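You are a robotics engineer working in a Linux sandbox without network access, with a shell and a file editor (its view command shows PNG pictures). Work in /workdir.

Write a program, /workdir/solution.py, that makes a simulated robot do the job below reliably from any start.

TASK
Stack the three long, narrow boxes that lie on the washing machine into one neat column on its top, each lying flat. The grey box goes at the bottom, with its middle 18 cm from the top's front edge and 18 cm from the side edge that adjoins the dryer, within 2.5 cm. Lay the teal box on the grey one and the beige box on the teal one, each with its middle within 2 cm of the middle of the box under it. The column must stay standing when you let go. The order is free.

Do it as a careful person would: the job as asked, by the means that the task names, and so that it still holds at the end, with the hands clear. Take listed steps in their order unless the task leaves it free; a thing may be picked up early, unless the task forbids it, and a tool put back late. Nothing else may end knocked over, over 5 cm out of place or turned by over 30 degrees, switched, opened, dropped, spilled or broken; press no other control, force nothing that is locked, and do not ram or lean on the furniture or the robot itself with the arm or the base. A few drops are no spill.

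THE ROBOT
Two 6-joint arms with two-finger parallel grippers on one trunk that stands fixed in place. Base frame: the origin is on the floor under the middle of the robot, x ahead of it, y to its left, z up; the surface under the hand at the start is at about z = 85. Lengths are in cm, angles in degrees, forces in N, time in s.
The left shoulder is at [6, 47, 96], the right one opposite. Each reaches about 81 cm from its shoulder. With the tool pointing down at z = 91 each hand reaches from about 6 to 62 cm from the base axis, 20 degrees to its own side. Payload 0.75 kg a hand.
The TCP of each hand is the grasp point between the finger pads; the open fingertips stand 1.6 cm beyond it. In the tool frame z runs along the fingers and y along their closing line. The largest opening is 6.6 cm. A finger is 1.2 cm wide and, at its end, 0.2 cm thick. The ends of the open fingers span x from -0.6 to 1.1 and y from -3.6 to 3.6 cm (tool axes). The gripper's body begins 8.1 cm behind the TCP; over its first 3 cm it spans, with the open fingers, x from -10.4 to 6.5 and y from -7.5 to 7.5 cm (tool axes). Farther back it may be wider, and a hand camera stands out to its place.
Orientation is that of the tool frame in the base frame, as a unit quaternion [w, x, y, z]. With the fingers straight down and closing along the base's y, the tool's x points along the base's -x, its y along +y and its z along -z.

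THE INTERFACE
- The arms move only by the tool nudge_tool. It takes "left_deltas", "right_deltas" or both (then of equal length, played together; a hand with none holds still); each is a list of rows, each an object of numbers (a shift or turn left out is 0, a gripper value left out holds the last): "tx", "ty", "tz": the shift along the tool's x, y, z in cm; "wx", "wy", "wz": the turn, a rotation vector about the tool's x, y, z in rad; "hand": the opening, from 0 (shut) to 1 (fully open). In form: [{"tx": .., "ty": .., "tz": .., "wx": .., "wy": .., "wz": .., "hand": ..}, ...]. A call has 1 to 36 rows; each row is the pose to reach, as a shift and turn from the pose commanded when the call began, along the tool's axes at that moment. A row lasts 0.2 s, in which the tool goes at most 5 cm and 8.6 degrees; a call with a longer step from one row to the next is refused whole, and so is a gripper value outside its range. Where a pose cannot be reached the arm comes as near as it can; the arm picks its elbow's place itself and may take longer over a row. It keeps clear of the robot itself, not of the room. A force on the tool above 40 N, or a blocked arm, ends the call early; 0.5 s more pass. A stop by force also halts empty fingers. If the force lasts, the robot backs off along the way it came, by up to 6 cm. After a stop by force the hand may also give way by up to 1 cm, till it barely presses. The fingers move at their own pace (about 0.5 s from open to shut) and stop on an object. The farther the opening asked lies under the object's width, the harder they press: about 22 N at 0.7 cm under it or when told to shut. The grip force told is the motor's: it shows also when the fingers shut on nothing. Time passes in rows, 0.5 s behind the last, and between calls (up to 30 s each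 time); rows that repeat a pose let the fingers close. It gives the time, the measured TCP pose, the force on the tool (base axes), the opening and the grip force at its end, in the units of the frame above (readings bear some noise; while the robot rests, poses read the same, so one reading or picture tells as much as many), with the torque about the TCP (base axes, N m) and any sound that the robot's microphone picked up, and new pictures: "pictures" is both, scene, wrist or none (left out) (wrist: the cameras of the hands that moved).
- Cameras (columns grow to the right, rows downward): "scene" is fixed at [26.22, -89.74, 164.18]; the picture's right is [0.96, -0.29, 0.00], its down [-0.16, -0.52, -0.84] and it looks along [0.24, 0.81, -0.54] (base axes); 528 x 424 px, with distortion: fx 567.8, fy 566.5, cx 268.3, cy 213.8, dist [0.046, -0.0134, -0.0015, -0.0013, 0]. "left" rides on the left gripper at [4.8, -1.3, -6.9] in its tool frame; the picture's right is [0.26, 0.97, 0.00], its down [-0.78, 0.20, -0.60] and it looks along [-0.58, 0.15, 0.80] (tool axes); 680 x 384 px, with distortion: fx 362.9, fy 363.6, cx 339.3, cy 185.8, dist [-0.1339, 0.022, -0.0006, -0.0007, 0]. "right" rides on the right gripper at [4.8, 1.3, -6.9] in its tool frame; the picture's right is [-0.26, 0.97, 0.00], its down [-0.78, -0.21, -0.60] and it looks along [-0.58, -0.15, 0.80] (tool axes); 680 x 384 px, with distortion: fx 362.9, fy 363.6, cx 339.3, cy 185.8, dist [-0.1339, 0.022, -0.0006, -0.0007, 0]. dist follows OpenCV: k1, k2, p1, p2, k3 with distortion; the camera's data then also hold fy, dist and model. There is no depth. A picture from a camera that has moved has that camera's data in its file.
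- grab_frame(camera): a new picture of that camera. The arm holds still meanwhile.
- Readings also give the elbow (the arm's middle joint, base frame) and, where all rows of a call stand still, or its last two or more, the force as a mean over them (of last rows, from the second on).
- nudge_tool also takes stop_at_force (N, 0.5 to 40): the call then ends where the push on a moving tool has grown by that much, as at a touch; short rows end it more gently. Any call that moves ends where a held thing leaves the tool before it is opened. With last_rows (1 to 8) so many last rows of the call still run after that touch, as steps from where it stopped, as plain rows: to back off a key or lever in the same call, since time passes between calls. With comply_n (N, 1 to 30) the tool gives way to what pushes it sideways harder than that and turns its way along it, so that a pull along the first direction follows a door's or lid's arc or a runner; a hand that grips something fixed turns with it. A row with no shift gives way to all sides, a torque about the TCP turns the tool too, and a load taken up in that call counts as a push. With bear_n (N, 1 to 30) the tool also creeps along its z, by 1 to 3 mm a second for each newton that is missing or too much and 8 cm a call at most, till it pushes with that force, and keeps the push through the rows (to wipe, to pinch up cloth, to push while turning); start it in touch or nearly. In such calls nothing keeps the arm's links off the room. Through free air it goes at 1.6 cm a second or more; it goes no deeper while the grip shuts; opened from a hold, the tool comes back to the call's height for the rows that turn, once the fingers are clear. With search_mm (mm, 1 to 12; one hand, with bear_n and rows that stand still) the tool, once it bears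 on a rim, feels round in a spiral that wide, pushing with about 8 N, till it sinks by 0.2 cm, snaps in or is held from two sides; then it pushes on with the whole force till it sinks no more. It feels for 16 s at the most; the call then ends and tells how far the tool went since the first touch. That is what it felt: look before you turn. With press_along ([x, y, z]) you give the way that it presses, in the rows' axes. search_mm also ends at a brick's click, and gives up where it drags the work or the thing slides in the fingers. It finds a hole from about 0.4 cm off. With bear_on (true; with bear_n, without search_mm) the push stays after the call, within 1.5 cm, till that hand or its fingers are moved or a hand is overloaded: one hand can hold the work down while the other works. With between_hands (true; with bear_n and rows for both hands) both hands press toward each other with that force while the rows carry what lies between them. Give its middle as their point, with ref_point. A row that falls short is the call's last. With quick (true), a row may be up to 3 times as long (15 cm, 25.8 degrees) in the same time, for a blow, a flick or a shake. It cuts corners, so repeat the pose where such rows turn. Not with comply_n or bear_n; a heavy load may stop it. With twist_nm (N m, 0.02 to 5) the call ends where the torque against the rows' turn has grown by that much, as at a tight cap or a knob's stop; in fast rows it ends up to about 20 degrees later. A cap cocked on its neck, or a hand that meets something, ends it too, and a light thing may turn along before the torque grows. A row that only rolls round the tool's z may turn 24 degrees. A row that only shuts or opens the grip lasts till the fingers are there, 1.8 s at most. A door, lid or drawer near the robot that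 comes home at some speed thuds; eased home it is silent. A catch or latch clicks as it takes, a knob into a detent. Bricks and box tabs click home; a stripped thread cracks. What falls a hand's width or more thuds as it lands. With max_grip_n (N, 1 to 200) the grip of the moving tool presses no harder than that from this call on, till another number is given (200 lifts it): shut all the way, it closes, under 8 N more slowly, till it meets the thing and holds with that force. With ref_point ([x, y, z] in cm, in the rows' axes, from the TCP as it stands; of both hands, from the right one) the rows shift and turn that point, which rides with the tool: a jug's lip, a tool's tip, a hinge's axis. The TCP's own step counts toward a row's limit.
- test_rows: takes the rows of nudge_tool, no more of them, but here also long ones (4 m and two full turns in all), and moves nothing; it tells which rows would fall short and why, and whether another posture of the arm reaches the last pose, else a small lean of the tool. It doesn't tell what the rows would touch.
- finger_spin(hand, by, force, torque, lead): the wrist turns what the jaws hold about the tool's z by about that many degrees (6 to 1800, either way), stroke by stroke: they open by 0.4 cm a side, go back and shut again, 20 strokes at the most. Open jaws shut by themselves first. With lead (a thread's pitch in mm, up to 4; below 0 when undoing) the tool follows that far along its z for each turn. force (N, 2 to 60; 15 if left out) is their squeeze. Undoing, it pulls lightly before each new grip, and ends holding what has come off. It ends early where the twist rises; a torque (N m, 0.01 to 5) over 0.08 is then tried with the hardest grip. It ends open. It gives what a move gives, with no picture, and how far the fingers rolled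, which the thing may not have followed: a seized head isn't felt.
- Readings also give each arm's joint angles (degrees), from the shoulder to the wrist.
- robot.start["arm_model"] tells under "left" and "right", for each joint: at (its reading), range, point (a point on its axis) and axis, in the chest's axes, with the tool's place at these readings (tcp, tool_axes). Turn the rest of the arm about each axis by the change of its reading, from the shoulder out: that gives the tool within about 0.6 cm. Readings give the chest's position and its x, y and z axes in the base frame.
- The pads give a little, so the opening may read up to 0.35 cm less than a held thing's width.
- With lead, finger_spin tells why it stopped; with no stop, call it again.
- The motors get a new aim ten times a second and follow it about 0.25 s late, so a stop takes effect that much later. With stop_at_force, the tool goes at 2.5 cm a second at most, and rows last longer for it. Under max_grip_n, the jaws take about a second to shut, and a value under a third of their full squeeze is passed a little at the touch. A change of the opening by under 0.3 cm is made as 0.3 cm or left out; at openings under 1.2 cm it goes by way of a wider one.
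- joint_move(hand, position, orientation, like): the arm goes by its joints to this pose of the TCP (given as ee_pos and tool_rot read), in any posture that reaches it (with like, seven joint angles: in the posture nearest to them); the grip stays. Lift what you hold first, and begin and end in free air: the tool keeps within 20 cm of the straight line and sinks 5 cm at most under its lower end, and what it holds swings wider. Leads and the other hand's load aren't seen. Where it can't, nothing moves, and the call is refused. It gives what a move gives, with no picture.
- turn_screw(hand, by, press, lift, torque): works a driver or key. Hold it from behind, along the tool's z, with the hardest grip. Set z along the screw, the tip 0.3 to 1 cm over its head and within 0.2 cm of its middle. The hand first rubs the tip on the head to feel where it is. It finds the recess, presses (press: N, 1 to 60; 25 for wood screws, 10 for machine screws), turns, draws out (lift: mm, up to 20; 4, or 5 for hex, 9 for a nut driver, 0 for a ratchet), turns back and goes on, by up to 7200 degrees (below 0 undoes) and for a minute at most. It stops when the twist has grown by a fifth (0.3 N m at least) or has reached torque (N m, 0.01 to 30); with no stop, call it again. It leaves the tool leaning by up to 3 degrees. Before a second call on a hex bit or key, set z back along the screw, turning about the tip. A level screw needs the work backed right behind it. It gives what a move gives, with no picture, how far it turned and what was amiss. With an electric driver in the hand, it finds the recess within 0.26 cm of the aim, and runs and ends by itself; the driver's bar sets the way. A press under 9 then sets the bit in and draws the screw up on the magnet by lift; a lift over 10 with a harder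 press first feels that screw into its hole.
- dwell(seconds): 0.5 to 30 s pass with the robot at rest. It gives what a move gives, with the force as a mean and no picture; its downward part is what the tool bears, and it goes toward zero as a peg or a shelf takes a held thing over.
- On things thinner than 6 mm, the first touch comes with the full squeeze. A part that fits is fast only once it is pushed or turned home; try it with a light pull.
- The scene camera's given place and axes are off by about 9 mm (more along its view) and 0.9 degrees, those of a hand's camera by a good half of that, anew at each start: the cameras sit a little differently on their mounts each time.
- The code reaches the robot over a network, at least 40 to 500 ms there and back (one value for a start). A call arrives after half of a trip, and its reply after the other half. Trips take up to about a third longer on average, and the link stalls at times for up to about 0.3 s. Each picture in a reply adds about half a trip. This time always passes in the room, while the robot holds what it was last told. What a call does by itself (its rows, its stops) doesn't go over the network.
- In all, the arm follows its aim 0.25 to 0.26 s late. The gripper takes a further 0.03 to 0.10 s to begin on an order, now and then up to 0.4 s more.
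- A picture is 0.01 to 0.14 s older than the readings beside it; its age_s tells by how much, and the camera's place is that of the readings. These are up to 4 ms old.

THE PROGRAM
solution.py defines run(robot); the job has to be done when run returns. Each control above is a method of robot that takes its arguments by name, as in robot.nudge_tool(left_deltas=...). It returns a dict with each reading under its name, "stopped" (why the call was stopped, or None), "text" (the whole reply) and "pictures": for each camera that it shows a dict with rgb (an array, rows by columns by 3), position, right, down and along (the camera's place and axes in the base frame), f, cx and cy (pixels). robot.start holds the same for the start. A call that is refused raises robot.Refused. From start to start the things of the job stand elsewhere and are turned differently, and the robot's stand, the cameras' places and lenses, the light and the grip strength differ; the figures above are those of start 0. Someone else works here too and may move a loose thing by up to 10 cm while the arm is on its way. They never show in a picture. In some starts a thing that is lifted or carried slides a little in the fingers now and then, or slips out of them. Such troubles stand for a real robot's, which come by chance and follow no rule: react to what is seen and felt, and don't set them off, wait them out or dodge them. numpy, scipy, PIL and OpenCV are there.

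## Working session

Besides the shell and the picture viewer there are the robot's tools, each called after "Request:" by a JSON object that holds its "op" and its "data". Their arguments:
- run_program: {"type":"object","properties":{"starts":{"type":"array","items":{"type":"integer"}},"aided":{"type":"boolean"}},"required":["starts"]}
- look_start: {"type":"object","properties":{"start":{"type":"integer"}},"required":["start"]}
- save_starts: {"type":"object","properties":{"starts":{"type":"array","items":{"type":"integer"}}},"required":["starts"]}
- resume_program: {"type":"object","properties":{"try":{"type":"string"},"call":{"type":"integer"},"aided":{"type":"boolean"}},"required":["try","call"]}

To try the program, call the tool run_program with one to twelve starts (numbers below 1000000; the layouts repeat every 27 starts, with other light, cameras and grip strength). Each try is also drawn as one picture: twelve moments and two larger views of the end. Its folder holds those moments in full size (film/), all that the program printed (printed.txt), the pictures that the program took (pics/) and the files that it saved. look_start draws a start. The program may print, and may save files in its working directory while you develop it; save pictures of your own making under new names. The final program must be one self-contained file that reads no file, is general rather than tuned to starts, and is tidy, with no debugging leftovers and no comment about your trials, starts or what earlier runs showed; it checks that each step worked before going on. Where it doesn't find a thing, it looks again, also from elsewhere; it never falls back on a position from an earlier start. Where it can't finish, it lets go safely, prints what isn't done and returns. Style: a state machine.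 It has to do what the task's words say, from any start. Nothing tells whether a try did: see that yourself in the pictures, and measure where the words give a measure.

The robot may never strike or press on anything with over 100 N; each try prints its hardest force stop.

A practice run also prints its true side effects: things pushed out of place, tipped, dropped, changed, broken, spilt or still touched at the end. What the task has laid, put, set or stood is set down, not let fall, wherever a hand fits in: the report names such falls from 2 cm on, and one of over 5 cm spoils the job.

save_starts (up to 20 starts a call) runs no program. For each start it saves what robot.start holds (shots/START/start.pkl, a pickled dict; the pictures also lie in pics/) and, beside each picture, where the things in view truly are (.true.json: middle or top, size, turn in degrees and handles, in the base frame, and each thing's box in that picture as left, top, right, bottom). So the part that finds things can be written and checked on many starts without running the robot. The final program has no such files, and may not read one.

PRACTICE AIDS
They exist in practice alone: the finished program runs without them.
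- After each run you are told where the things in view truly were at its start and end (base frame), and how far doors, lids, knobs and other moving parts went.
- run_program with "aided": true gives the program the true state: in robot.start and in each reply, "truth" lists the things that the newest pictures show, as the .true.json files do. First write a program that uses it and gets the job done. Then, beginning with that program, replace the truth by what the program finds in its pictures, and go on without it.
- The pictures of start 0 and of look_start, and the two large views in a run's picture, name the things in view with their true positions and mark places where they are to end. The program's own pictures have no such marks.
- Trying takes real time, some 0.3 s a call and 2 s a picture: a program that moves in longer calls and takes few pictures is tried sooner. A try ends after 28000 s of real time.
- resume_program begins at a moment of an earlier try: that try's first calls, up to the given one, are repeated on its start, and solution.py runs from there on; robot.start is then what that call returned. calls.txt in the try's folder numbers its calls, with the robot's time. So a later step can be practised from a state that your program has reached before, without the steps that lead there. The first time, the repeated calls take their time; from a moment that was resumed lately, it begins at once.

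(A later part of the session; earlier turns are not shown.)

```bash
cd /workdir && cat build.sh && cat src/p1_base.py src/p2_see.py
```

```text
#!/bin/bash
cd /workdir
{ cat src/p1_base.py; echo; cat src/p2_see.py; echo; cat src/p3_world.py src/p4_plan.py src/p5_act.py; } > dev/sol.py
if [ "$1" = final ]; then cp dev/sol.py solution.py; else cat dev/sol.py dev/tail.py > solution.py; fi
python3 -c "import solution"; rm -rf __pycache__; wc -l solution.py
"""Stack three long boxes (grey, teal, beige) into a column on a washing machine.

Seeing:   the edges of the boxes, of the machine's top and of the fingers are
          fitted to the pictures.  This also corrects the poses of the cameras,
          and so of the hands.
Planning: the column stands near the end of the arms' reach, so each move picks
          an arm and a slant of the hand.  A box that no arm can bring in one go
          is first put down where one can.
Acting:   a state machine moves one box at a time, looks again after each move
          and goes on from what it sees.

Lengths are in cm and angles in rad.  Poses are 4 x 4 matrices in the base frame.
"""
from collections import namedtuple
from enum import Enum, auto
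from itertools import product

import cv2
import numpy as np
from scipy.spatial.transform import Rotation

DEG = np.pi / 180
UP = np.array([0.0, 0.0, 1.0])

# The job
ORDER = ("grey", "teal", "beige")
FROM_FRONT = FROM_SIDE = 18.0
TOLERANCE = (2.5, 2.0, 2.0)
BOX_HALF = np.array([15.5, 2.5, 2.5])
BOX_HEIGHT = 2 * BOX_HALF[2]
TOP_HALF = np.array([27.5, 30.0, 0.0])
TOP_Z = 85.0

# The robot
FINGERS_DOWN = np.diag([-1.0, 1.0, -1.0])
FULL_OPENING = 6.6
HAND_LENGTH = 20.0      # from the wrist's centre to the TCP
REACH = 60.0            # from the shoulder to the wrist's centre, elbow still a little bent
SAG = 2.7               # how far a loaded hand trails its command on the way up
DRAG = 0.6              # how far it trails on the way down
FINGERTIP = 1.6         # beyond the TCP
CLEARANCE = 2.5         # of a carried box over what it passes
GRIP_FORCE = 13.0       # holds a carton without denting it
FINGER_OUTLINE = np.array([[1.46, 4.55, -1.0], [0.98, 3.29, 1.6],
                           [-0.04, 3.27, 1.6], [-1.62, 3.69, -3.0]])


# --------------------------------------------------------------------------- geometry

def frame(rotation=np.eye(3), origin=(0.0, 0.0, 0.0)):
    pose = np.eye(4)
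    pose[:3, :3], pose[:3, 3] = rotation, origin
    return pose


def turn(vector):
    return Rotation.from_rotvec(vector).as_matrix()


def flat_pose(x, y, z, yaw):
    return frame(turn(yaw * UP), (x, y, z))


def yaw_of(pose):
    return np.arctan2(pose[1, 0], pose[0, 0])


def tilt_of(pose):
    return np.arccos(np.clip(pose[2, 2], -1.0, 1.0))


def skew_between(a, b):
    """The angle between the long axes of two boxes, seen from above."""
    return abs((yaw_of(a) - yaw_of(b) + np.pi / 2) % np.pi - np.pi / 2)


def offset_between(a, b):
    return np.linalg.norm(a[:2, 3] - b[:2, 3])


def level_z(level):
    """The height of the middle of a box that has so many boxes under it."""
    return TOP_Z + (level + 0.5) * BOX_HEIGHT


def level_of(pose):
    return int(round((pose[2, 3] - level_z(0)) / BOX_HEIGHT))


def upright(pose):
    """A box's pose laid flat on the nearest level, its long axis pointing away from the robot."""
    yaw = (yaw_of(pose) + np.pi / 2) % np.pi - np.pi / 2
    return flat_pose(*pose[:2, 3], level_z(max(level_of(pose), 0)), yaw)


def without(things, name):
    return [thing for other, thing in things.items() if other != name]


def transform(pose, points):
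    return points @ pose[:3, :3].T + pose[:3, 3]


def to_local(pose, points):
    return (points - pose[:3, 3]) @ pose[:3, :3]


def displaced(pose, step):
    """The pose shifted by step[:3] and turned about its own origin by step[3:]."""
    return frame(turn(step[3:]) @ pose[:3, :3], pose[:3, 3] + step[:3])


def displacement(a, b):
    """The step that takes pose a to pose b."""
    return np.r_[b[:3, 3] - a[:3, 3], Rotation.from_matrix(b[:3, :3] @ a[:3, :3].T).as_rotvec()]


def shifted(pose, vector):
    return frame(pose[:3, :3], pose[:3, 3] + vector)


def between(a, b, share):
    return displaced(a, share * displacement(a, b))


def unit(vectors):
    return vectors / (np.linalg.norm(vectors, axis=-1, keepdims=True) + 1e-12)


def ramp(values, low, high):
    return np.clip((values - low) / (high - low), 0.0, 1.0)


def spread(shift, angle):
    """Standard deviations of a pose that is free in all six ways."""
    return np.array([shift] * 3 + [angle] * 3)


def flat_spread(shift, angle):
    """Standard deviations of a pose that can only slide and turn on a level surface."""
    return np.array([shift, shift, 1e-4, 1e-6, 1e-6, angle])


FIXED = spread(1e-4, 1e-6)


def box_distance(pose, points, axes=3):
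    """Signed distance of points from a box; with axes=2, from its footprint."""
    beyond = (np.abs(to_local(pose, points)) - BOX_HALF)[..., :axes]
    return np.linalg.norm(np.maximum(beyond, 0.0), axis=-1) + np.minimum(beyond.max(axis=-1), 0.0)


BOX_RIM = np.array([[x, y, 0.0] for x in np.linspace(-1, 1, 21) for y in (-1, 0, 1)]) * BOX_HALF


def gap_between(a, b):
    """The gap between the footprints of two boxes, below zero where they overlap."""
    return min(box_distance(a, transform(b, BOX_RIM), 2).min(),
               box_distance(b, transform(a, BOX_RIM), 2).min())


# --------------------------------------------------------------------------- edge models

def edge_samples(start, end, face, outward, count):
    """Rows of (point, direction, normal of the face, way out of the face) along an edge."""
    points = start + np.outer(np.linspace(0.08, 0.92, count), end - start)
    return np.stack(np.broadcast_arrays(points, unit(end - start), face, outward), axis=1)


def cuboid_samples(half, faces, spacing):
    rows = []
    for face in faces:
        for outward in (*np.eye(3), *-np.eye(3)):
            if face @ outward == 0:
                along = np.cross(face, outward) * half
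                middle = (face + outward) * half
                count = max(6, int(2 * np.linalg.norm(along) / spacing))
                rows.append(edge_samples(middle - along, middle + along, face, outward, count))
    return np.concatenate(rows)


def finger_corners(opening):
    """The outline of each finger as the hand's camera sees it, in the tool frame."""
    one = FINGER_OUTLINE + [0.0, (opening - FULL_OPENING) / 2, 0.0]
    return one, one * [1, -1, 1]


def finger_samples(opening):
    rows = []
    for corners in finger_corners(opening):
        for start, end in zip(corners, corners[1:]):
            outward = unit((start + end) / 2 - corners.mean(axis=0))
            rows.append(edge_samples(start, end, UP, outward, 14))
    return np.concatenate(rows)


BOX_SAMPLES = cuboid_samples(BOX_HALF, (*np.eye(3), *-np.eye(3)), 1.0)
TOP_SAMPLES = cuboid_samples(TOP_HALF, (UP,), 1.5)


class Placed:
    """Something whose pose is estimated: `prior` and `sigma` tell what is expected of it."""

    def __init__(self, pose, sigma):
        self.expect(pose, sigma)

    def expect(self, pose, sigma):
        self.pose = self.prior = pose
        self.sigma = sigma


class Body(Placed):
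    """A thing with straight edges; its name is that of the colour map in which it stands out."""

    def __init__(self, name, samples, pose, sigma):
        super().__init__(pose, sigma)
        self.name, self.samples = name, samples
        self.is_box = name in ORDER

    def hides(self, eye, points):
        """Which of the points lie behind this box, seen from the eye."""
        half = BOX_HALF + [0.3, 0.3, -0.15]
        start = to_local(self.pose, eye)
        ray = to_local(self.pose, points) - start + 1e-9
        a, b = (-half - start) / ray, (half - start) / ray
        enter, leave = np.minimum(a, b).max(axis=1), np.maximum(a, b).min(axis=1)
        return (enter < leave) & (enter < 1.0) & (leave > 0.0)


# --------------------------------------------------------------------------- pictures

Outline = namedtuple("Outline", "index points pixels normals")
Edges = namedtuple("Edges", "index points slopes offsets found")


def camera_pose(picture):
    axes = np.array([picture["right"], picture["down"], picture["along"]]).T
    return frame(Rotation.from_matrix(axes).as_matrix(), picture["position"])


class View(Placed):
    """A picture with its camera, its colour maps and the pixels that the robot blocks."""

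    def __init__(self, name, picture, pose, sigma):
        super().__init__(pose, sigma)
        self.name = name
        self.reported = camera_pose(picture)
        self.focal = np.array([picture["f"], picture.get("fy", picture["f"])])
        self.centre = np.array([picture["cx"], picture["cy"]])
        self.distortion = picture.get("dist", np.zeros(5))
        self.rgb = cv2.GaussianBlur(np.asarray(picture["rgb"], np.float32), (0, 0), 0.8)
        self.blocked = np.zeros(self.rgb.shape[:2], np.uint8)
        self.maps = {}

    def project(self, points):
        """Pixels of the points; those behind the camera land far outside the picture."""
        local = to_local(self.pose, points)
        depth = np.maximum(local[..., 2], 1e-3)
        x, y = np.clip(local[..., 0] / depth, -4, 4), np.clip(local[..., 1] / depth, -4, 4)
        k1, k2, p1, p2, k3 = self.distortion
        r2 = np.minimum(x * x + y * y, 2.0)
        radial = 1 + r2 * (k1 + r2 * (k2 + r2 * k3))
        bent = (x * radial + 2 * p1 * x * y + p2 * (r2 + 2 * x * x),
                y * radial + 2 * p2 * x * y + p1 * (r2 + 2 * y * y))
        return np.stack(bent, axis=-1) * self.focal + self.centre

    @staticmethod
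    def read(image, pixels, outside=0):
        """The image's values at a two-dimensional array of pixels."""
        return cv2.remap(image, pixels.astype(np.float32), None, cv2.INTER_LINEAR,
                         borderMode=cv2.BORDER_CONSTANT, borderValue=outside)

    def is_free(self, pixels):
        return self.read(self.blocked, pixels, outside=255) == 0

    def block_spheres(self, spheres):
        depths = to_local(self.pose, spheres[:, :3])[:, 2]
        for pixel, depth, radius in zip(self.project(spheres[:, :3]), depths, spheres[:, 3]):
            if depth > 2 * radius:
                size = int(self.focal[0] * radius / depth)
                cv2.circle(self.blocked, tuple(map(int, pixel)), size, 255, -1)

    def block_fingers(self, tool, opening):
        for corners in finger_corners(opening):
            upper, tip_a, tip_b, lower = self.project(transform(tool, corners))
            wedge = np.array([tip_a + 900 * unit(upper - tip_a), tip_a,
                              tip_b, tip_b + 900 * unit(lower - tip_b)]).astype(np.int32)
            cv2.fillPoly(self.blocked, [wedge], 255)
            cv2.polylines(self.blocked, [wedge], True, 255, 11)

    def white(self, points):
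        """The colour of the machine's top: that of the brighter ones among the points."""
        pixels = self.project(points)
        colours = self.read(self.rgb, pixels)[self.is_free(pixels)]
        if len(colours) < 100:
            colours = self.rgb[::4, ::4].reshape(-1, 3)
        brightness = colours.sum(axis=1)
        low, high = np.percentile(brightness, [70, 92])
        return np.median(colours[(brightness >= low) & (brightness <= high)], axis=0)

    def make_maps(self, white):
        """For each kind of thing, a map that drops by one or more across its outline."""
        red, green, blue = np.log((self.rgb + 10) / (white + 10)).astype(np.float32).transpose(2, 0, 1)
        teal = ramp(green - red, 0.1, 0.4)
        beige = ramp(red - blue, 0.15, 0.38)
        neutral = (1 - teal) * (1 - ramp(red - blue, 0.22, 0.38))
        self.maps = {"teal": teal, "beige": beige, "grey": neutral * np.clip(-green, 0, 2) / 0.3,
                     "top": blue / 0.12, "fingers": np.clip(-green, 0.5, 1.6) / 0.4}
        self.likeness = {"teal": teal, "beige": beige, "top": ramp(blue, -0.25, -0.1),
                         "grey": neutral * ramp(-green, 0.12, 0.3) * (1 - ramp(-green, 1.3, 1.7))}

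    def outline(self, body, bodies):
        """The samples on a body's silhouette that no other box hides."""
        rows = body.samples @ body.pose[:3, :3].T
        points, eye = rows[:, 0] + body.pose[:3, 3], self.pose[:3, 3]
        keep = to_local(self.pose, points)[:, 2] > 1.0
        if body.is_box:
            facing = np.einsum("nk,njk->nj", eye - points, rows[:, 2:])
            keep &= (facing[:, 0] > 0) & (facing[:, 1] <= 0)
        for other in bodies:
            if other.is_box and other.name != body.name:
                keep &= ~other.hides(eye, points)
        index = np.flatnonzero(keep)
        rows, points = rows[index], points[index]
        pixels = self.project(points)
        normals = unit(self.project(points + 0.05 * rows[:, 1]) - pixels)[:, ::-1] * [1, -1]
        outward = self.project(points + 0.05 * rows[:, 3]) - pixels
        return Outline(index, points, pixels, normals * np.sign((normals * outward).sum(axis=1))[:, None])

    def contrast(self, name, pixels, normals, width):
        """How well the samples of each trial outline part the thing from its surroundings."""
        inner, outer = pixels - width * normals, pixels + width * normals
        drop = self.read(self.maps[name], inner) - self.read(self.maps[name], outer)
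        return np.where(self.is_free(inner) & self.is_free(outer), np.clip(drop, -0.3, 1.0), 0.4)

    def edges(self, body, bodies, radius):
        """The body's edges in the picture, within the radius (pixels) of where they are expected."""
        index, points, pixels, normals = self.outline(body, bodies)
        if not len(index):
            return Edges(index, points, points, np.zeros(0), np.zeros(0, bool))
        steps = np.arange(-radius - 2.0, radius + 2.01, 0.5)
        lines = pixels[:, None] + steps[:, None] * normals[:, None]
        colours, feature = self.read(self.rgb, lines), self.read(self.maps[body.name], lines)
        gate = np.clip(feature[:, :-6] - feature[:, 6:], 0.0, 0.4) / 0.4
        response = gate * np.linalg.norm(colours[:, 4:-2] - colours[:, 2:-4], axis=2)
        peak = response[:, 1:-1].argmax(axis=1) + 1
        before, best, after = (response[np.arange(len(peak)), peak + k] for k in (-1, 0, 1))
        found = (best >= before) & (best >= after) & (best > 2.5)
        fraction = 0.25 * (before - after) / np.minimum(before - 2 * best + after, -1e-6)
        offsets = np.where(found, steps[peak + 3] + fraction, 0.0)
        slopes = np.stack([((self.project(points + 0.01 * axis) - pixels) * normals).sum(axis=1) / 0.01
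                           for axis in np.eye(3)], axis=1)
        free = self.is_free(lines).all(axis=1)
        return Edges(index[free], points[free], slopes[free], offsets[free], found[free])


# --------------------------------------------------------------------------- fitting

Support = namedtuple("Support", "found visible")


def align(mover, views, bodies, others, widths, trials, slack=1.0):
    """Search the pose of one view or body around its prior, from coarse to fine."""
    random = np.random.default_rng(0)
    sigma = slack * mover.sigma
    mean, covariance = np.zeros(6), np.diag(sigma ** 2)
    for width in widths:
        mover.pose = displaced(mover.prior, mean)
        steps = random.multivariate_normal(mean, covariance, trials)
        turns = turn(steps[:, 3:]) @ turn(mean[3:]).T
        origin, origins = mover.pose[:3, 3], mover.prior[:3, 3] + steps[:, None, :3]
        scores = -((steps / sigma) ** 2).sum(axis=1)
        for view in views:
            for body in bodies:
                _, points, _, normals = view.outline(body, others)
                if not len(points):
                    continue
                if mover is view:
                    points = (points - origins) @ turns + origin
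                else:
                    points = (points - origin) @ turns.transpose(0, 2, 1) + origins
                scores += view.contrast(body.name, view.project(points), normals, width).sum(axis=1)
        best = steps[np.argsort(-scores)[:trials // 14]]
        mean = best.mean(axis=0)
        covariance = 1.6 * np.cov(best.T) + np.diag((0.02 * sigma) ** 2)
    mover.pose = displaced(mover.prior, mean)


def refine(movers, views, bodies, others, radii=(3, 2, 2)):
    """Adjust the movers' poses together till the bodies' outlines lie on the pictures' edges."""
    weights = np.concatenate([mover.sigma ** -2.0 for mover in movers])
    for radius in radii:
        blocks, offsets = [np.zeros((0, len(weights)))], [np.zeros(0)]
        for view in views:
            for body in bodies:
                edges = view.edges(body, others, radius)
                points, slopes = edges.points[edges.found], edges.slopes[edges.found]
                block = np.zeros((len(points), len(movers), 6))
                for k, mover in enumerate(movers):
                    if mover is view or mover is body:
                        rows = np.c_[slopes, np.cross(points - mover.pose[:3, 3], slopes)]
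                        block[:, k] = rows if mover is body else -rows
                blocks.append(block.reshape(len(points), len(weights)))
                offsets.append(edges.offsets[edges.found])
        slopes, offsets = np.concatenate(blocks), np.concatenate(offsets)
        strayed = np.concatenate([displacement(mover.prior, mover.pose) for mover in movers])
        step = np.zeros(len(weights))
        for _ in range(4):
            weighted = slopes.T * (0.4 / (1 + (offsets - slopes @ step) ** 2))
            information = weighted @ slopes + np.diag(weights)
            step = np.linalg.solve(information, weighted @ offsets - weights * strayed)
        for mover, part in zip(movers, step.reshape(-1, 6)):
            mover.pose = displaced(mover.pose, part)


def support(body, views, others, chosen=None):
    """How many of the body's visible samples (of the chosen ones, if given) lie on an edge."""
    found = visible = 0
    for view in views:
        edges = view.edges(body, others, 2)
        counted = np.ones(len(edges.index), bool) if chosen is None else chosen[edges.index]
        found += int((edges.found & (np.abs(edges.offsets) < 1.5) & counted).sum())
        visible += int(counted.sum())
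    return Support(found, visible)


def confirms(seen, share, count):
    return seen.found >= max(count, share * seen.visible)


def evidence(body, views, others):
    found, visible = support(body, views, others)
    return found - 0.7 * (visible - found)


CELL = 0.5
GRID = np.stack(np.meshgrid(np.arange(10, 100, CELL), np.arange(-60, 70, CELL), [0.0], indexing="ij"),
                axis=-1)[:, :, 0]


def likeness_at(name, views, points):
    """How much the points look like the named thing, averaged over the views that show them."""
    total, count = 0.003, 0.01
    for view in views:
        pixels = view.project(points)
        free = view.is_free(pixels)
        total, count = total + free * view.read(view.likeness[name], pixels), count + free
    return (total / count).astype(np.float32)


def box_kernel(yaw):
    """A filter that answers to a box's upper face with something else around it."""
    axis = np.arange(-20, 20.1, CELL)
    cells = np.stack(np.meshgrid(axis, axis, [0.0], indexing="ij"), axis=-1)[:, :, 0]
    along, across, _ = np.abs(cells @ turn(yaw * UP)).transpose(2, 0, 1)
    inside = (along < BOX_HALF[0]) & (across < BOX_HALF[1] - 0.3)
    sides = (along < BOX_HALF[0]) & (np.abs(across - BOX_HALF[1] - 1.8) < 1.3)
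    ends = (np.abs(along - BOX_HALF[0] - 1.8) < 1.3) & (across < BOX_HALF[1])
    return (inside / inside.sum() - 0.6 * sides / sides.sum() - 0.3 * ends / ends.sum()).astype(np.float32)


YAWS = np.arange(-88, 90, 4) * DEG
KERNELS = [box_kernel(yaw) for yaw in YAWS]


def ground_for_boxes(views, top):
    """Where a box's middle may lie: on the top or, as long as that isn't known, amid white."""
    if top is not None:
        return (np.abs(to_local(top, GRID)[..., :2]) < TOP_HALF[:2] + 1.0).all(axis=-1)
    white = likeness_at("top", views, GRID + TOP_Z * UP)
    return cv2.blur(white, (int(36 / CELL), int(44 / CELL)), borderType=cv2.BORDER_CONSTANT) > 0.28


def search_box(name, views, level, ground, count):
    """The likeliest places of a box that lies flat at this level."""
    likeness = likeness_at(name, views, GRID + (level_z(level) + BOX_HALF[2]) * UP)
    answers = np.array([cv2.filter2D(likeness, -1, kernel) * ground for kernel in KERNELS])
    poses = []
    while len(poses) < count and answers.max() > 0.2:
        k, i, j = np.unravel_index(answers.argmax(), answers.shape)
        poses.append(flat_pose(*GRID[i, j, :2], level_z(level), YAWS[k]))
        answers[:, box_distance(poses[-1], GRID, 2) < 0.0] = 0.0
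    return poses
```

```bash
cd /workdir && cat src/p3_world.py src/p4_plan.py
```

```text
# --------------------------------------------------------------------------- keeping track

AHEAD = GRID[40:130:3, 80:200:3] + TOP_Z * UP
BOX_ENDS = np.abs(BOX_SAMPLES[:, 1, 0]) < 0.5
TOP_EDGES = [TOP_SAMPLES[:, 3] @ outward > 0.5 for outward in (*np.eye(3)[:2], *-np.eye(3)[:2])]


def fit_box(name, pose, sigma, views, others):
    body = Body(name, BOX_SAMPLES, pose, sigma)
    align(body, views, [body], others, (9, 7, 5, 4, 3, 2), 200)
    refine([body], views, [body], others)
    return body


def is_seen(body, views, others):
    return (confirms(support(body, views, others), 0.5, 20)
            and confirms(support(body, views, others, BOX_ENDS), 0.4, 4))


def rests_on(upper, lower):
    return level_of(upper) == level_of(lower) + 1 and box_distance(lower, upper[:3, 3], 2) < 0.5


def fit_top(views, boxes):
    """The machine's top: the large white rectangle on which the boxes lie."""
    middles = np.array([box.pose[:2, 3] for box in boxes])
    low, high = middles.max(axis=0) - TOP_HALF[:2], middles.min(axis=0) + TOP_HALF[:2]
    tops = []
    for x, y in product(np.linspace(low[0] + 14, high[0] - 14, 4), np.arange(low[1] + 2, high[1], 3.0)):
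        top = Body("top", TOP_SAMPLES, flat_pose(x, y, TOP_Z, 0.0), np.array([4, 1.5, 1, 1, 1, 1]) * flat_spread(1, 2 * DEG))
        align(top, views, [top], boxes, (12, 9, 6, 4, 3), 150)
        refine([top], views, [top], boxes, (5, 3))
        tops.append(top)
    top = max(tops, key=lambda top: evidence(top, views, boxes))
    top.expect(top.pose, flat_spread(3.0, 3 * DEG))
    return top


class Sight:
    """Keeps track of the machine's top and the boxes with the three cameras."""

    def __init__(self, robot, arms):
        self.robot, self.arms = robot, arms
        self.whites = {}
        self.scene_camera = self.top = None
        self.boxes = {}

    def take(self, camera):
        picture = self.robot.grab_frame(camera=camera)["pictures"][camera]
        view = View(camera, picture, camera_pose(picture), spread(1.2, 0.55 * DEG))
        view.make_maps(self.whites.setdefault(camera, view.white(AHEAD)))
        if camera in self.arms:
            arm = self.arms[camera]
            arm.find_mount(view)
            view.expect(arm.tool @ arm.mount, arm.doubt)
            view.block_fingers(arm.tool, arm.opening)
        elif self.scene_camera is not None:
            view.expect(self.scene_camera, FIXED)
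        for hand, arm in self.arms.items():
            if hand != camera:
                view.block_spheres(arm.spheres())
        return view

    def locate_box(self, name, expected, views, others):
        """The box as the views show it: where it is expected, or else anywhere; None if it is nowhere."""
        if expected is not None:
            covered = any(rests_on(other.pose, expected) for other in others)
            body = fit_box(name, expected, flat_spread(0.8, 2 * DEG) * (0.4 if covered else 1), views, others)
            if is_seen(body, views, others):
                return body
            if covered:
                return Body(name, BOX_SAMPLES, expected, FIXED)
        ground, sigma = ground_for_boxes(views, self.top), flat_spread(1.2, 3 * DEG)
        places = search_box(name, views, 0, ground, 5)
        if self.top is None:
            sigma[2] = 1.0      # the scene camera's distance isn't known yet
        else:
            places += [pose for level in (1, 2) for pose in search_box(name, views, level, ground, 2)]
            places += [shifted(other.pose, -BOX_HEIGHT * UP) for other in others if level_of(other.pose) > 0]
        bodies = [fit_box(name, pose, sigma, views, others) for pose in places]
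        return max((body for body in bodies if is_seen(body, views, others)),
                   key=lambda body: evidence(body, views, others), default=None)

    def locate_boxes(self, expected, views):
        """The boxes that the views show, the highest first since they hide the others."""
        bodies = {name: Body(name, BOX_SAMPLES, pose, FIXED) for name, pose in expected.items()}
        for name in sorted(reversed(ORDER), key=lambda name: -level_of(expected[name]) if name in expected else 0):
            bodies[name] = self.locate_box(name, expected.get(name), views, without(bodies, name))
            if bodies[name] is None:
                del bodies[name]
        for body in bodies.values():
            body.prior, body.sigma = upright(body.pose), np.maximum(body.sigma * (body.sigma[0] < 0.5), flat_spread(3.0, 5 * DEG) * (body.sigma[0] > 0.5))
        return list(bodies.values())

    def observe(self):
        """Look with all cameras; tells whether the top and every box were seen."""
        views = scene, *hands = [self.take(camera) for camera in ("scene", *self.arms)]
        first = self.top is None
        top = [] if first else [Body("top", TOP_SAMPLES, self.top, FIXED)]
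        boxes = self.locate_boxes(self.boxes, [scene])
        if not boxes + top:
            return False
        refine([scene] + boxes, [scene], boxes, boxes, (6, 4, 3))
        for view in hands:
            align(view, [view], boxes + top, boxes, (16, 14, 12, 10, 8, 6, 5, 4, 3, 2), 500, 1.5 if first else 1.0)
        refine(views + boxes, views, boxes + top, boxes, (4, 3, 2))
        boxes = self.locate_boxes({**self.boxes, **{box.name: box.pose for box in boxes}}, views)
        if not boxes:
            return False
        top = top or [fit_top(views, boxes)]
        refine(views + boxes + top, views, boxes + top, boxes, (5, 4, 3, 2, 2))
        if first:
            if len(boxes) < len(ORDER) or not all(confirms(support(top[0], views, boxes, edge), 0.4, 12) for edge in TOP_EDGES):
                return False
            self.scene_camera, self.top = scene.pose, top[0].pose
        for view in hands:
            if confirms(Support(*np.sum([support(body, [view], boxes) for body in boxes + top], axis=0)), 0.45, 30):
                self.arms[view.name].learn(view.pose)
        self.boxes.update({box.name: upright(box.pose) for box in boxes})
        return len(boxes) == len(ORDER)

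    def find_held(self, name, expected, hand):
        """The pose of a box in a hand, as the other two cameras show it; None if they don't."""
        views = [self.take(camera) for camera in ("scene", *self.arms) if camera != hand]
        others = [Body(other, BOX_SAMPLES, pose, FIXED) for other, pose in self.boxes.items() if other != name]
        body = fit_box(name, expected, np.array([1.5, 0.7, 0.7, 2 * DEG, 5 * DEG, 2.5 * DEG]), views, others)
        return body.pose if is_seen(body, views, others) else None


# --------------------------------------------------------------------------- planning

Move = namedtuple("Move", "hand name source target grasp lifted ease final", defaults=[False])


def grasp_pose(offset, pitch):
    """The tool's pose in the frame of a box that it grips so far before its middle."""
    headroom = 6.4 * np.cos(pitch) - 5.4 * np.sin(pitch)    # of the hand's camera over the TCP
    camera_over_box = offset < 10
    depth = np.clip(headroom - 1.2, 1.2, 2.2) if camera_over_box else 2.0
    return frame(turn([0.0, -pitch, 0.0]) @ FINGERS_DOWN, (-offset, 0.0, BOX_HALF[2] - depth))


# Grasps in order of preference.  A box hangs level only when it is held at its middle.
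LIFTING = np.array([grasp_pose(offset, pitch * DEG)
                    for offset, pitch in ((0, 25), (0, 29), (0, 33), (0, 15), (0.8, 33), (0, 0))])
DRAGGING = np.array([grasp_pose(offset, pitch * DEG) for offset, pitch in
                     ((7, 25), (10.5, 25), (10.5, 35), (13, 35), (13, 45), (13, 52), (4, 25), (-8, 15),
                      (13, 10), (-13, 15))])
HAND_POINTS = np.array([[x, side * y, z] for side in (-1, 1) for x, y, z in (
    (0.3, 3.6, 1.6), (1.4, 4.7, -1.0), (-1.0, 4.7, -1.0), (1.5, 6.0, -4.0), (-1.5, 6.0, -4.0),
    (2.0, 7.4, -7.0), (-2.0, 7.4, -7.0), (3.0, 7.5, -8.1), (3.0, 4.5, -8.1), (3.0, 7.5, -11.0),
    (5.4, 1.3, -6.4), (6.5, 2.0, -8.1), (-10.4, 2.0, -8.1), (4.0, 3.0, -15.0), (5.0, 3.0, -20.0))])
AMPLE = 3.0             # ease beyond this counts for nothing


def goal_on(top):
    return top @ frame(origin=np.array([FROM_FRONT, FROM_SIDE, BOX_HALF[2]]) - TOP_HALF)


def wrist_of(tools):
    return tools[..., :3, 3] - HAND_LENGTH * tools[..., :3, 2]


def spare_reach(shoulder, tools, lift=0.0):
    return REACH - np.linalg.norm(wrist_of(tools) + lift * UP - shoulder, axis=-1)


def within_reach(shoulder, tool):
    """The pose, drawn back as far as it must be: along the box's lane, then toward the shoulder."""
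    heading = unit(np.cross(tool[:3, 1], UP))
    for _ in range(35):
        if spare_reach(shoulder, tool) >= 0:
            return tool
        tool = shifted(tool, -0.2 * heading)
    return shifted(tool, min(spare_reach(shoulder, tool), 0.0) * unit(wrist_of(tool) - shoulder))


def through(corners, stride):
    """Poses that lead from the first corner through the others, none over a stride from the last."""
    poses = []
    for start, end in zip(corners, corners[1:]):
        step = displacement(start, end)
        count = int(np.ceil(max(np.linalg.norm(step[:3]), np.linalg.norm(step[3:]) / (2 * DEG), 0.1) / stride))
        poses += [displaced(start, step * k / count) for k in range(1, count + 1)]
    return poses


def route(shoulder, start, end, height):
    """Poses that go up to the height, across and down."""
    corners = [start, *(shifted(pose, max(height - pose[2, 3], 0.0) * UP) for pose in (start, end)), end]
    poses = [start] + [within_reach(shoulder, pose) for pose in through(corners, 2.5)]
    return through(poses, 3.5)


def carry_route(shoulder, start, end, hold, others):
    """The lowest route on which the held box (at `hold` in the tool frame) clears the others."""
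    lowest = max(level_of(start @ hold), level_of(end @ hold))
    for level in range(lowest, len(ORDER)):
        height = level_z(level) + (end - end @ hold)[2, 3] + SAG + CLEARANCE
        path = route(shoulder, start, end, height)
        if all(gap_between(tool @ hold, other) > (1.5 if level_of(other) == level else 6.5)
               for other in others if level_of(other) >= level for tool in path):
            break
    return path


class Planner:
    """Chooses the next move.  The `ease` of a move is its least margin of reach or room."""

    def __init__(self, shoulders, top, boxes, built):
        self.shoulders, self.top, self.boxes = shoulders, top, boxes
        self.waiting = ORDER[built:]
        self.column = [boxes[name] for name in ORDER[:built]] or [self.foot_of_column()]
        while len(self.column) < len(ORDER):
            self.column.append(shifted(self.column[-1], BOX_HEIGHT * UP))

    def foot_of_column(self):
        """The first box's place, turned just enough for the arm near the last box to reach the top."""
        goal, last = goal_on(self.top), self.boxes[ORDER[-1]][:3, 3]
        shoulder = min(self.shoulders.values(), key=lambda point: np.linalg.norm(point - last))

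        def merit(place):
            lift = (len(ORDER) - 1) * BOX_HEIGHT + CLEARANCE
            return min(spare_reach(shoulder, place @ LIFTING, lift).max(), 2.0) - 3.0 * skew_between(place, goal)

        return max((goal @ flat_pose(0, 0, 0, yaw * DEG) for yaw in range(-16, 17, 4)), key=merit)

    def eases(self, pose, grasps, others, lift):
        """The ease of each hand with each grasp on a box at this pose."""
        tools = pose @ grasps
        points = HAND_POINTS @ tools[:, :3, :3].transpose(0, 2, 1) + tools[:, None, :3, 3]
        room = np.min([box_distance(other, points).min(axis=1) for other in others], axis=0) - 0.2
        reach = np.array([spare_reach(shoulder, tools, lift) for shoulder in self.shoulders.values()])
        return np.minimum(np.minimum(reach, 2 * room), AMPLE)

    def move(self, name, source, target, others, lifted=True):
        """The easiest way to take a box from the source to the target among the other boxes."""
        grasps = LIFTING if lifted else DRAGGING
        taking = self.eases(source, grasps, others, SAG + 0.8)
        leaving = self.eases(target, grasps, others, CLEARANCE)
        eases = np.minimum(taking, leaving)
        for other in others:
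            if other[2, 3] > source[2, 3] + 1.0:
                eases = np.minimum(eases, 2 * gap_between(source, other))
            if level_of(other) >= level_of(target):
                eases = np.minimum(eases, 2 * gap_between(target, other) - 1.5)
        merits = eases + 0.01 * (taking + leaving) - 0.1 * np.arange(len(grasps)) * (eases > 0.8)
        hand, grasp = np.unravel_index(merits.argmax(), merits.shape)
        return Move(list(self.shoulders)[hand], name, source, target, grasps[grasp], lifted, eases[hand, grasp])

    def final_move(self, name, boxes):
        """The move that would put a box on the column when its turn has come."""
        level = ORDER.index(name)
        others = self.column[:level] + [boxes[later] for later in ORDER[level + 1:]]
        return self.move(name, boxes[name], self.column[level], others)._replace(final=True)

    def prospect(self, boxes):
        """How well the waiting boxes lie: best if each can go on the column, next best if it can be lifted."""
        total = 0.0
        for name in self.waiting:
            ease = self.final_move(name, boxes).ease
            if ease >= 0:
                total += 3 * AMPLE + ease
            else:
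                total += self.eases(boxes[name], LIFTING, without(boxes, name), SAG).max() + 0.3 * ease
        return total

    def spare_places(self, source):
        """Places on the top to put a box down, each with whether the box must be lifted there."""
        across = np.arange(5.0 - TOP_HALF[1], TOP_HALF[1] - 4.9, 2.0)
        for x, y, yaw in product(np.array([10.0, 14.0, 18.0]) - TOP_HALF[0], across, (0, -12, 12, -24, 24)):
            place = self.top @ flat_pose(x, y, BOX_HALF[2], yaw * DEG)
            if gap_between(place, self.column[0]) > 2.5:
                yield place, True
        for distance in np.arange(4.0, 30.0, 2.0) if level_of(source) == 0 else ():
            place = shifted(source, -distance * source[:3, 0])
            if (np.abs(to_local(self.top, place[:3, 3])[:2]) < TOP_HALF[:2] - [10.0, 2.0]).all():
                yield place, False

    def side_move(self, names):
        """The move of one of these boxes to a spare place that betters the prospect most, if any does."""
        least = self.prospect(self.boxes) + 1.2
        best, best_merit = None, -np.inf
        for name in names:
            source, others = self.boxes[name], without(self.boxes, name)
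            for place, lifted in self.spare_places(source):
                move = self.move(name, source, place, others, lifted)
                if move.ease < 0:
                    continue
                prospect = self.prospect({**self.boxes, name: place})
                room = min(7.0, *(gap_between(place, other) for other in others + self.column[:1]))
                merit = (prospect + 3.0 * np.sqrt(min(move.ease, 2.0)) + 0.2 * room - 0.5 * (not lifted)
                         - 0.02 * offset_between(source, place) - skew_between(place, self.column[0]))
                if prospect >= least and merit > best_merit:
                    best, best_merit = move, merit
        return best

    def next_move(self):
        """The next move toward the column, or None if there is none."""
        final, *later = (self.final_move(name, self.boxes) for name in self.waiting)
        if final.ease < 0.3:
            return self.side_move(self.waiting) or (final if final.ease > -1.5 else None)
        if later and later[0].ease < 1.8:
            return self.side_move([later[0].name]) or final
        return final
```

```bash
cd /workdir && cat src/p5_act.py dev/tail.py
```

```text
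# --------------------------------------------------------------------------- arms

HAND_SPHERES = np.array([[0, 0, -14, 5.0], [0, 4.5, -9, 4.5], [0, -4.5, -9, 4.5], [-5, 0, -11, 3.0],
                         [-8.5, 0, -10.5, 4.0], [5.5, 0, -7.5, 2.5], [0, 4.5, -4, 2.8], [0, -4.5, -4, 2.8],
                         [0, 3.3, 0, 1.9], [0, -3.3, 0, 1.9]])


class Arm:
    """One arm: its readings, its commanded pose and what the pictures tell of its errors."""

    def __init__(self, robot, hand):
        self.robot, self.hand = robot, hand
        self.shoulder = np.add(robot.start["chest position"], robot.start["arm_model"][hand]["point"][1])
        self.note(robot.start)
        self.command = self.read
        self.mount = np.linalg.inv(self.read) @ camera_pose(robot.start["pictures"][hand])
        self.mount_found = False
        self.shift, self.twist = np.zeros(3), np.eye(3)
        self.doubt = spread(0.6, 2.2 * DEG)

    def note(self, reply):
        w, x, y, z = reply[f"{self.hand}_tool_rot"]
        self.read = frame(Rotation.from_quat([x, y, z, w]).as_matrix(), reply[f"{self.hand}_ee_pos"])
        self.elbow = np.array(reply[f"{self.hand}_elbow"])
        self.opening = reply[f"{self.hand}_opening"]

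    @property
    def tool(self):
        """Where the tool really is."""
        return frame(self.read[:3, :3] @ self.twist, self.read[:3, 3] + self.shift)

    def as_read(self, tool):
        """What the readings will be when the tool really is at this pose."""
        return frame(tool[:3, :3] @ self.twist.T, tool[:3, 3] - self.shift)

    @property
    def true_shoulder(self):
        """The point around which the arm's real reach lies, with the hand slanted for work."""
        return self.shoulder + wrist_of(LIFTING[0]) - wrist_of(self.as_read(LIFTING[0]))

    @property
    def holds_box(self):
        return abs(self.opening - 2 * BOX_HALF[1]) < 0.7

    def find_mount(self, view):
        """Find the camera's place on the hand from the fingers in its picture."""
        if not self.mount_found:
            fingers = Body("fingers", finger_samples(self.opening), np.eye(4), FIXED)
            view.expect(self.mount, spread(0.45, 0.3 * DEG))
            align(view, [view], [fingers], [], (16, 12, 10, 8, 6, 4, 3, 2), 400)
            refine([view], [view], [fingers], [])
            if confirms(support(fingers, [view], []), 0.75, 40):
                self.mount, self.mount_found = view.pose, True

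    def learn(self, camera):
        """Take the error of the readings from the true pose of the hand's camera."""
        tool = camera @ np.linalg.inv(self.mount)
        self.shift, self.twist = tool[:3, 3] - self.read[:3, 3], self.read[:3, :3].T @ tool[:3, :3]
        self.doubt = spread(0.4, DEG)

    def spheres(self):
        """Rows of (x, y, z, radius) that cover the arm."""
        links = np.r_[np.linspace(self.shoulder, self.elbow, 8), np.linspace(self.elbow, wrist_of(self.read), 8)]
        return np.r_[np.c_[links, np.full(len(links), 5.5)],
                     np.c_[transform(self.tool, HAND_SPHERES[:, :3]), HAND_SPHERES[:, 3]]]

    def follow(self, poses, opening=None, rest=2):
        """Go through the poses and come to rest; tells whether the arm did so unhindered."""
        poses = poses + poses[-1:] * rest
        for first in range(0, len(poses), 36):
            part = poses[first:first + 36]
            rows = []
            for pose in part:
                step = displacement(np.eye(4), np.linalg.inv(self.command) @ pose)
                rows.append(dict(zip(("tx", "ty", "tz", "wx", "wy", "wz"), step.tolist())))
                if opening is not None:
                    rows[-1]["hand"] = opening
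            reply = self.robot.nudge_tool(**{f"{self.hand}_deltas": rows}, max_grip_n=GRIP_FORCE)
            self.note(reply)
            self.command = part[-1]
            if reply["stopped"] or any("out of reach" in key for key in reply):
                self.command = self.read
                return False
        return True

    def travel(self, end, height):
        return self.follow(route(self.shoulder, self.command, end, height))

    def sink_to(self, goal):
        """Go on down till the readings are at the goal, allowing for how they now differ from the command."""
        self.command = shifted(self.read, -DRAG * UP)
        return self.follow(through([self.command, within_reach(self.shoulder, shifted(goal, -DRAG * UP))], 1.5), rest=1)

    def sink_by(self, depth):
        """Go straight on down; tells how much of the way the hand failed to follow."""
        self.follow(through([self.command, shifted(self.command, -depth * UP)], 0.6), rest=1)
        return self.read[2, 3] - self.command[2, 3] - DRAG

    def grip(self):
        self.follow([self.command], opening=0.0, rest=5)

    def let_go(self):
        """Take the load off what lies under the hand, and open it."""
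        eased = shifted(self.command, np.clip(self.read[2, 3] - self.command[2, 3] - DRAG, 0.0, 1.5) * UP)
        self.follow([eased], rest=0)
        self.follow([eased], opening=1.0, rest=3)


# --------------------------------------------------------------------------- the job

def viewpoint(x, y, z, pitch, yaw):
    return frame(turn(yaw * DEG * UP) @ turn([0.0, -pitch * DEG, 0.0]) @ FINGERS_DOWN, (x, y, z))


VIEWPOINTS = ({"left": viewpoint(16, 21, 120, 22, -36), "right": viewpoint(14, -25, 118, 8, 50)},
              {"left": viewpoint(26, 36, 120, 8, -40), "right": viewpoint(22, -10, 120, 14, 20)},
              {"left": viewpoint(24, 14, 118, 4, -10), "right": viewpoint(28, -36, 118, 4, 62)})
MAX_MOVES = 24


class State(Enum):
    SURVEY = auto()
    PLAN = auto()
    APPROACH = auto()
    GRASP = auto()
    CARRY = auto()
    AIM = auto()
    LOWER = auto()
    RELEASE = auto()
    END = auto()


class Job:
    """The state machine: each state does its step, checks it and names the next state."""

    def __init__(self, robot):
        self.arms = {hand: Arm(robot, hand) for hand in ("left", "right")}
        self.sight = Sight(robot, self.arms)
        self.steps = {State.SURVEY: self.survey, State.PLAN: self.plan, State.APPROACH: self.approach,
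                      State.GRASP: self.grasp, State.CARRY: self.carry, State.AIM: self.aim,
                      State.LOWER: self.lower, State.RELEASE: self.release}
        self.moves = 0
        self.placings = dict.fromkeys(ORDER, 0)
        self.move = self.arm = self.hold = self.goal = None

    def run(self):
        state = State.SURVEY
        while state is not State.END:
            state = self.steps[state]()

    def safe_height(self):
        """The height of the TCP at which an empty hand clears every box."""
        highest = max((pose[2, 3] for pose in self.sight.boxes.values()), default=level_z(len(ORDER)))
        return highest + BOX_HALF[2] + 9.0

    def park(self, arm, pose):
        if np.linalg.norm(displacement(arm.command, pose)) > 1.0:
            arm.travel(pose, self.safe_height())

    def place_for(self, level):
        return shifted(self.sight.boxes[ORDER[level - 1]], BOX_HEIGHT * UP) if level else goal_on(self.sight.top)

    def count_built(self):
        """How many boxes are in place.  One that is easy to move again must be well within its tolerance."""
        for level, name in enumerate(ORDER):
            pose, place = self.sight.boxes[name], self.place_for(level)
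            settled = self.placings[name] >= 3 or any(rests_on(other, pose) for other in without(self.sight.boxes, name))
            if (level_of(pose) != level or offset_between(pose, place) > TOLERANCE[level] - (0.3 if settled else 0.9)
                    or level and skew_between(pose, place) > (8 if settled else 4) * DEG):
                return level
        return len(ORDER)

    def give_up(self, reason, built):
        print(f"Not done: {reason}; not known to be in place: {', '.join(ORDER[built:])}.")
        for hand, arm in self.arms.items():
            self.park(arm, VIEWPOINTS[0][hand])
        return State.END

    def survey(self):
        for poses in VIEWPOINTS:
            for hand, arm in self.arms.items():
                self.park(arm, poses[hand])
            if self.sight.observe():
                return State.PLAN
        return self.give_up("the machine's top or a box is not to be seen", 0)

    def plan(self):
        built = self.count_built()
        if built == len(ORDER):
            print("Done:", ", ".join(f"{name} {offset_between(self.sight.boxes[name], self.place_for(level)):.1f} cm"
                                     for level, name in enumerate(ORDER)), "off.")
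            return State.END
        self.moves += 1
        if self.moves > MAX_MOVES:
            return self.give_up("too many attempts", built)
        shoulders = {hand: arm.true_shoulder for hand, arm in self.arms.items()}
        self.move = Planner(shoulders, self.sight.top, dict(self.sight.boxes), built).next_move()
        if self.move is None:
            return self.give_up("no arm can bring the next box", built)
        self.arm = self.arms[self.move.hand]
        return State.APPROACH

    def approach(self):
        """Hover over the box and look again: it, or another one, may have been moved meanwhile."""
        for hand, arm in self.arms.items():
            if arm is not self.arm:
                self.park(arm, VIEWPOINTS[0][hand])
        planned = dict(self.sight.boxes)
        hover = self.over_box(self.move.source, 3.0)
        if not self.arm.travel(hover, self.safe_height() + 2.0) or not self.sight.observe():
            return State.SURVEY
        if any(np.abs(displacement(pose, self.sight.boxes[name]) / spread(1.0, 3 * DEG)).max() > 1
               for name, pose in planned.items()):
            print("A box is no longer where it was.")
            return State.PLAN
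        return State.GRASP

    def over_box(self, pose, gap):
        """The readings at which the fingertips are so far over the box, ready for the grasp."""
        depth = BOX_HALF[2] - self.move.grasp[2, 3]
        return self.arm.as_read(shifted(pose @ self.move.grasp, (depth + FINGERTIP + gap) * UP))

    def grasp(self):
        pose = self.sight.boxes[self.move.name]
        goal = self.arm.as_read(pose @ self.move.grasp)
        self.arm.sink_to(self.over_box(pose, 1.2))
        self.arm.sink_to(self.over_box(pose, 0.0))
        self.arm.sink_to(goal)
        along, across, height = to_local(pose, self.arm.tool[:3, 3]) - self.move.grasp[:3, 3]
        if abs(along) > 1.2 or abs(across) > 0.9 or height > 0.8:
            print(f"The fingers did not get around the {self.move.name} box.")
            return State.SURVEY
        self.arm.grip()
        if not self.arm.holds_box:
            print(f"The {self.move.name} box is not in the grip.")
            return State.RELEASE
        self.hold = np.linalg.inv(self.arm.read) @ self.arm.tool @ np.linalg.inv(self.move.grasp)
        return State.CARRY

    def carry(self):
        arm, move = self.arm, self.move
        self.goal = move.target @ np.linalg.inv(self.hold)
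        for _ in range(3):
            if move.lifted:
                path = carry_route(arm.shoulder, arm.command, shifted(self.goal, CLEARANCE * UP), self.hold,
                                   without(self.sight.boxes, move.name))
            else:
                path = route(arm.shoulder, arm.command, shifted(self.goal, 0.5 * UP), self.goal[2, 3] + SAG + 0.6)
            arrived = arm.follow(path)
            if not arm.holds_box:
                print(f"The {move.name} box slipped out of the fingers.")
                return State.RELEASE
            if arrived:
                break
        return State.AIM

    def aim(self):
        """See how the box sits in the fingers now, and where the hand must go to set it on its target."""
        arm, move = self.arm, self.move
        seen = self.sight.find_held(move.name, arm.read @ self.hold, move.hand) if move.lifted else None
        if seen is not None:
            self.hold = np.linalg.inv(arm.read) @ seen
            for share in (1.0, 0.5, 0.0):
                rotation = between(self.goal, move.target @ np.linalg.inv(self.hold), share)[:3, :3]
                goal = frame(rotation, move.target[:3, 3] - rotation @ self.hold[:3, 3])
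                if spare_reach(arm.shoulder, goal) >= 0:
                    break
            self.goal = goal
        return State.LOWER

    def lower(self):
        """Ease the box down till what lies under it takes its weight."""
        arm = self.arm
        if self.move.lifted:
            arm.sink_to(shifted(self.goal, 1.6 * UP))
            arm.sink_to(shifted(self.goal, 0.6 * UP))
        depth = 1.3
        while arm.holds_box and arm.tool[2, 3] > TOP_Z + 2.0 and arm.sink_by(depth) < 0.5:
            depth = 0.7
        self.placings[self.move.name] += self.move.final
        self.sight.boxes[self.move.name] = upright(shifted(arm.read @ self.hold, 0 * UP))
        return State.RELEASE

    def release(self):
        self.arm.let_go()
        return State.SURVEY


def run(robot):
    Job(robot).run()


# ---- development only
import pickle, time, traceback
_N = {'foil box': 'grey', 'cling wrap box': 'teal', 'baking paper box': 'beige'}
class _Rec:
    def __init__(s, robot):
        s.r = robot; s.start = robot.start; s.Refused = robot.Refused; s.log = []; s.truth = {}; s.keep('start', {}, robot.start)
    def keep(s, name, kw, rep):
        for t in rep.get('truth') or []: s.truth[_N.get(t['name'], t['name'])] = t
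        slim = {k: v for k, v in rep.items() if k != 'pictures'}
        slim['pictures'] = {c: {k: v for k, v in p.items() if k != 'rgb'} for c, p in rep.get('pictures', {}).items()}
        s.log.append((name, kw, slim))
        if rep.get('stopped') or any('reach' in k for k in rep): print('   !!', len(s.log) - 1, rep.get('stopped'), [k for k in rep if 'reach' in k])
    def __getattr__(s, name):
        def call(**kw):
            rep = getattr(s.r, name)(**kw); s.keep(name, kw, rep); return rep
        return call
def run(robot):
    rec = _Rec(robot); job = Job(rec); trace = []; out = open('trace.txt', 'w')
    def wrap(state, step):
        def f():
            t = time.process_time(); nxt = step(); txt = ''
            if state in (State.SURVEY, State.APPROACH):
                for n, p in job.sight.boxes.items():
                    txt += ' %s(%.1f,%.1f,L%d,%.0f)' % (n[0], *p[:2, 3], level_of(p), yaw_of(p) / DEG)
                    if n in rec.truth: txt += 'e[%.1f,%.1f]' % tuple(p[:2, 3] - rec.truth[n]['centre'][:2])
            if state is State.PLAN and nxt is State.APPROACH:
                m = job.move; txt = '%s %s %s-> (%.1f,%.1f,L%d,%.0f) p%.0f o%.1f e%.1f' % (m.hand, m.name, '' if m.lifted else 'drag', *m.target[:2, 3], level_of(m.target), yaw_of(m.target) / DEG, np.degrees(np.arcsin(m.grasp[0, 2])), -m.grasp[0, 3], m.ease)
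                print(len(rec.log) - 1, txt)
            if state is State.AIM:
                p = job.arm.read @ job.hold; d = displacement(job.move.grasp, np.linalg.inv(p) @ job.arm.tool); txt = 'held %s rot %s slid %s %s' % (p[:3, 3].round(1), (displacement(np.eye(4), p)[3:] / DEG).round(1), d[:3].round(1), (d[3:] / DEG).round(1))
                if job.move.name in rec.truth: t_ = rec.truth[job.move.name]; txt += ' true %s y%s t%s' % (t_['centre'], t_['yaw'], t_['tilt'])
            print(len(rec.log) - 1, state.name, '->', nxt.name, '%.1fs' % (time.process_time() - t), txt, file=out, flush=True)
            trace.append(dict(call=len(rec.log) - 1, state=state.name, boxes=dict(job.sight.boxes), top=job.sight.top, scene=job.sight.scene_camera, whites=dict(job.sight.whites), hold=job.hold, goal=job.goal, move=job.move and tuple(job.move), truth=dict(rec.truth),
                              arms={h: {k: v for k, v in vars(a).items() if k != 'robot'} for h, a in job.arms.items()}))
            return nxt
        return f
    job.steps = {k: wrap(k, v) for k, v in job.steps.items()}
    try: job.run()
    finally: pickle.dump((rec.log, trace), open('log.pkl', 'wb'))
```

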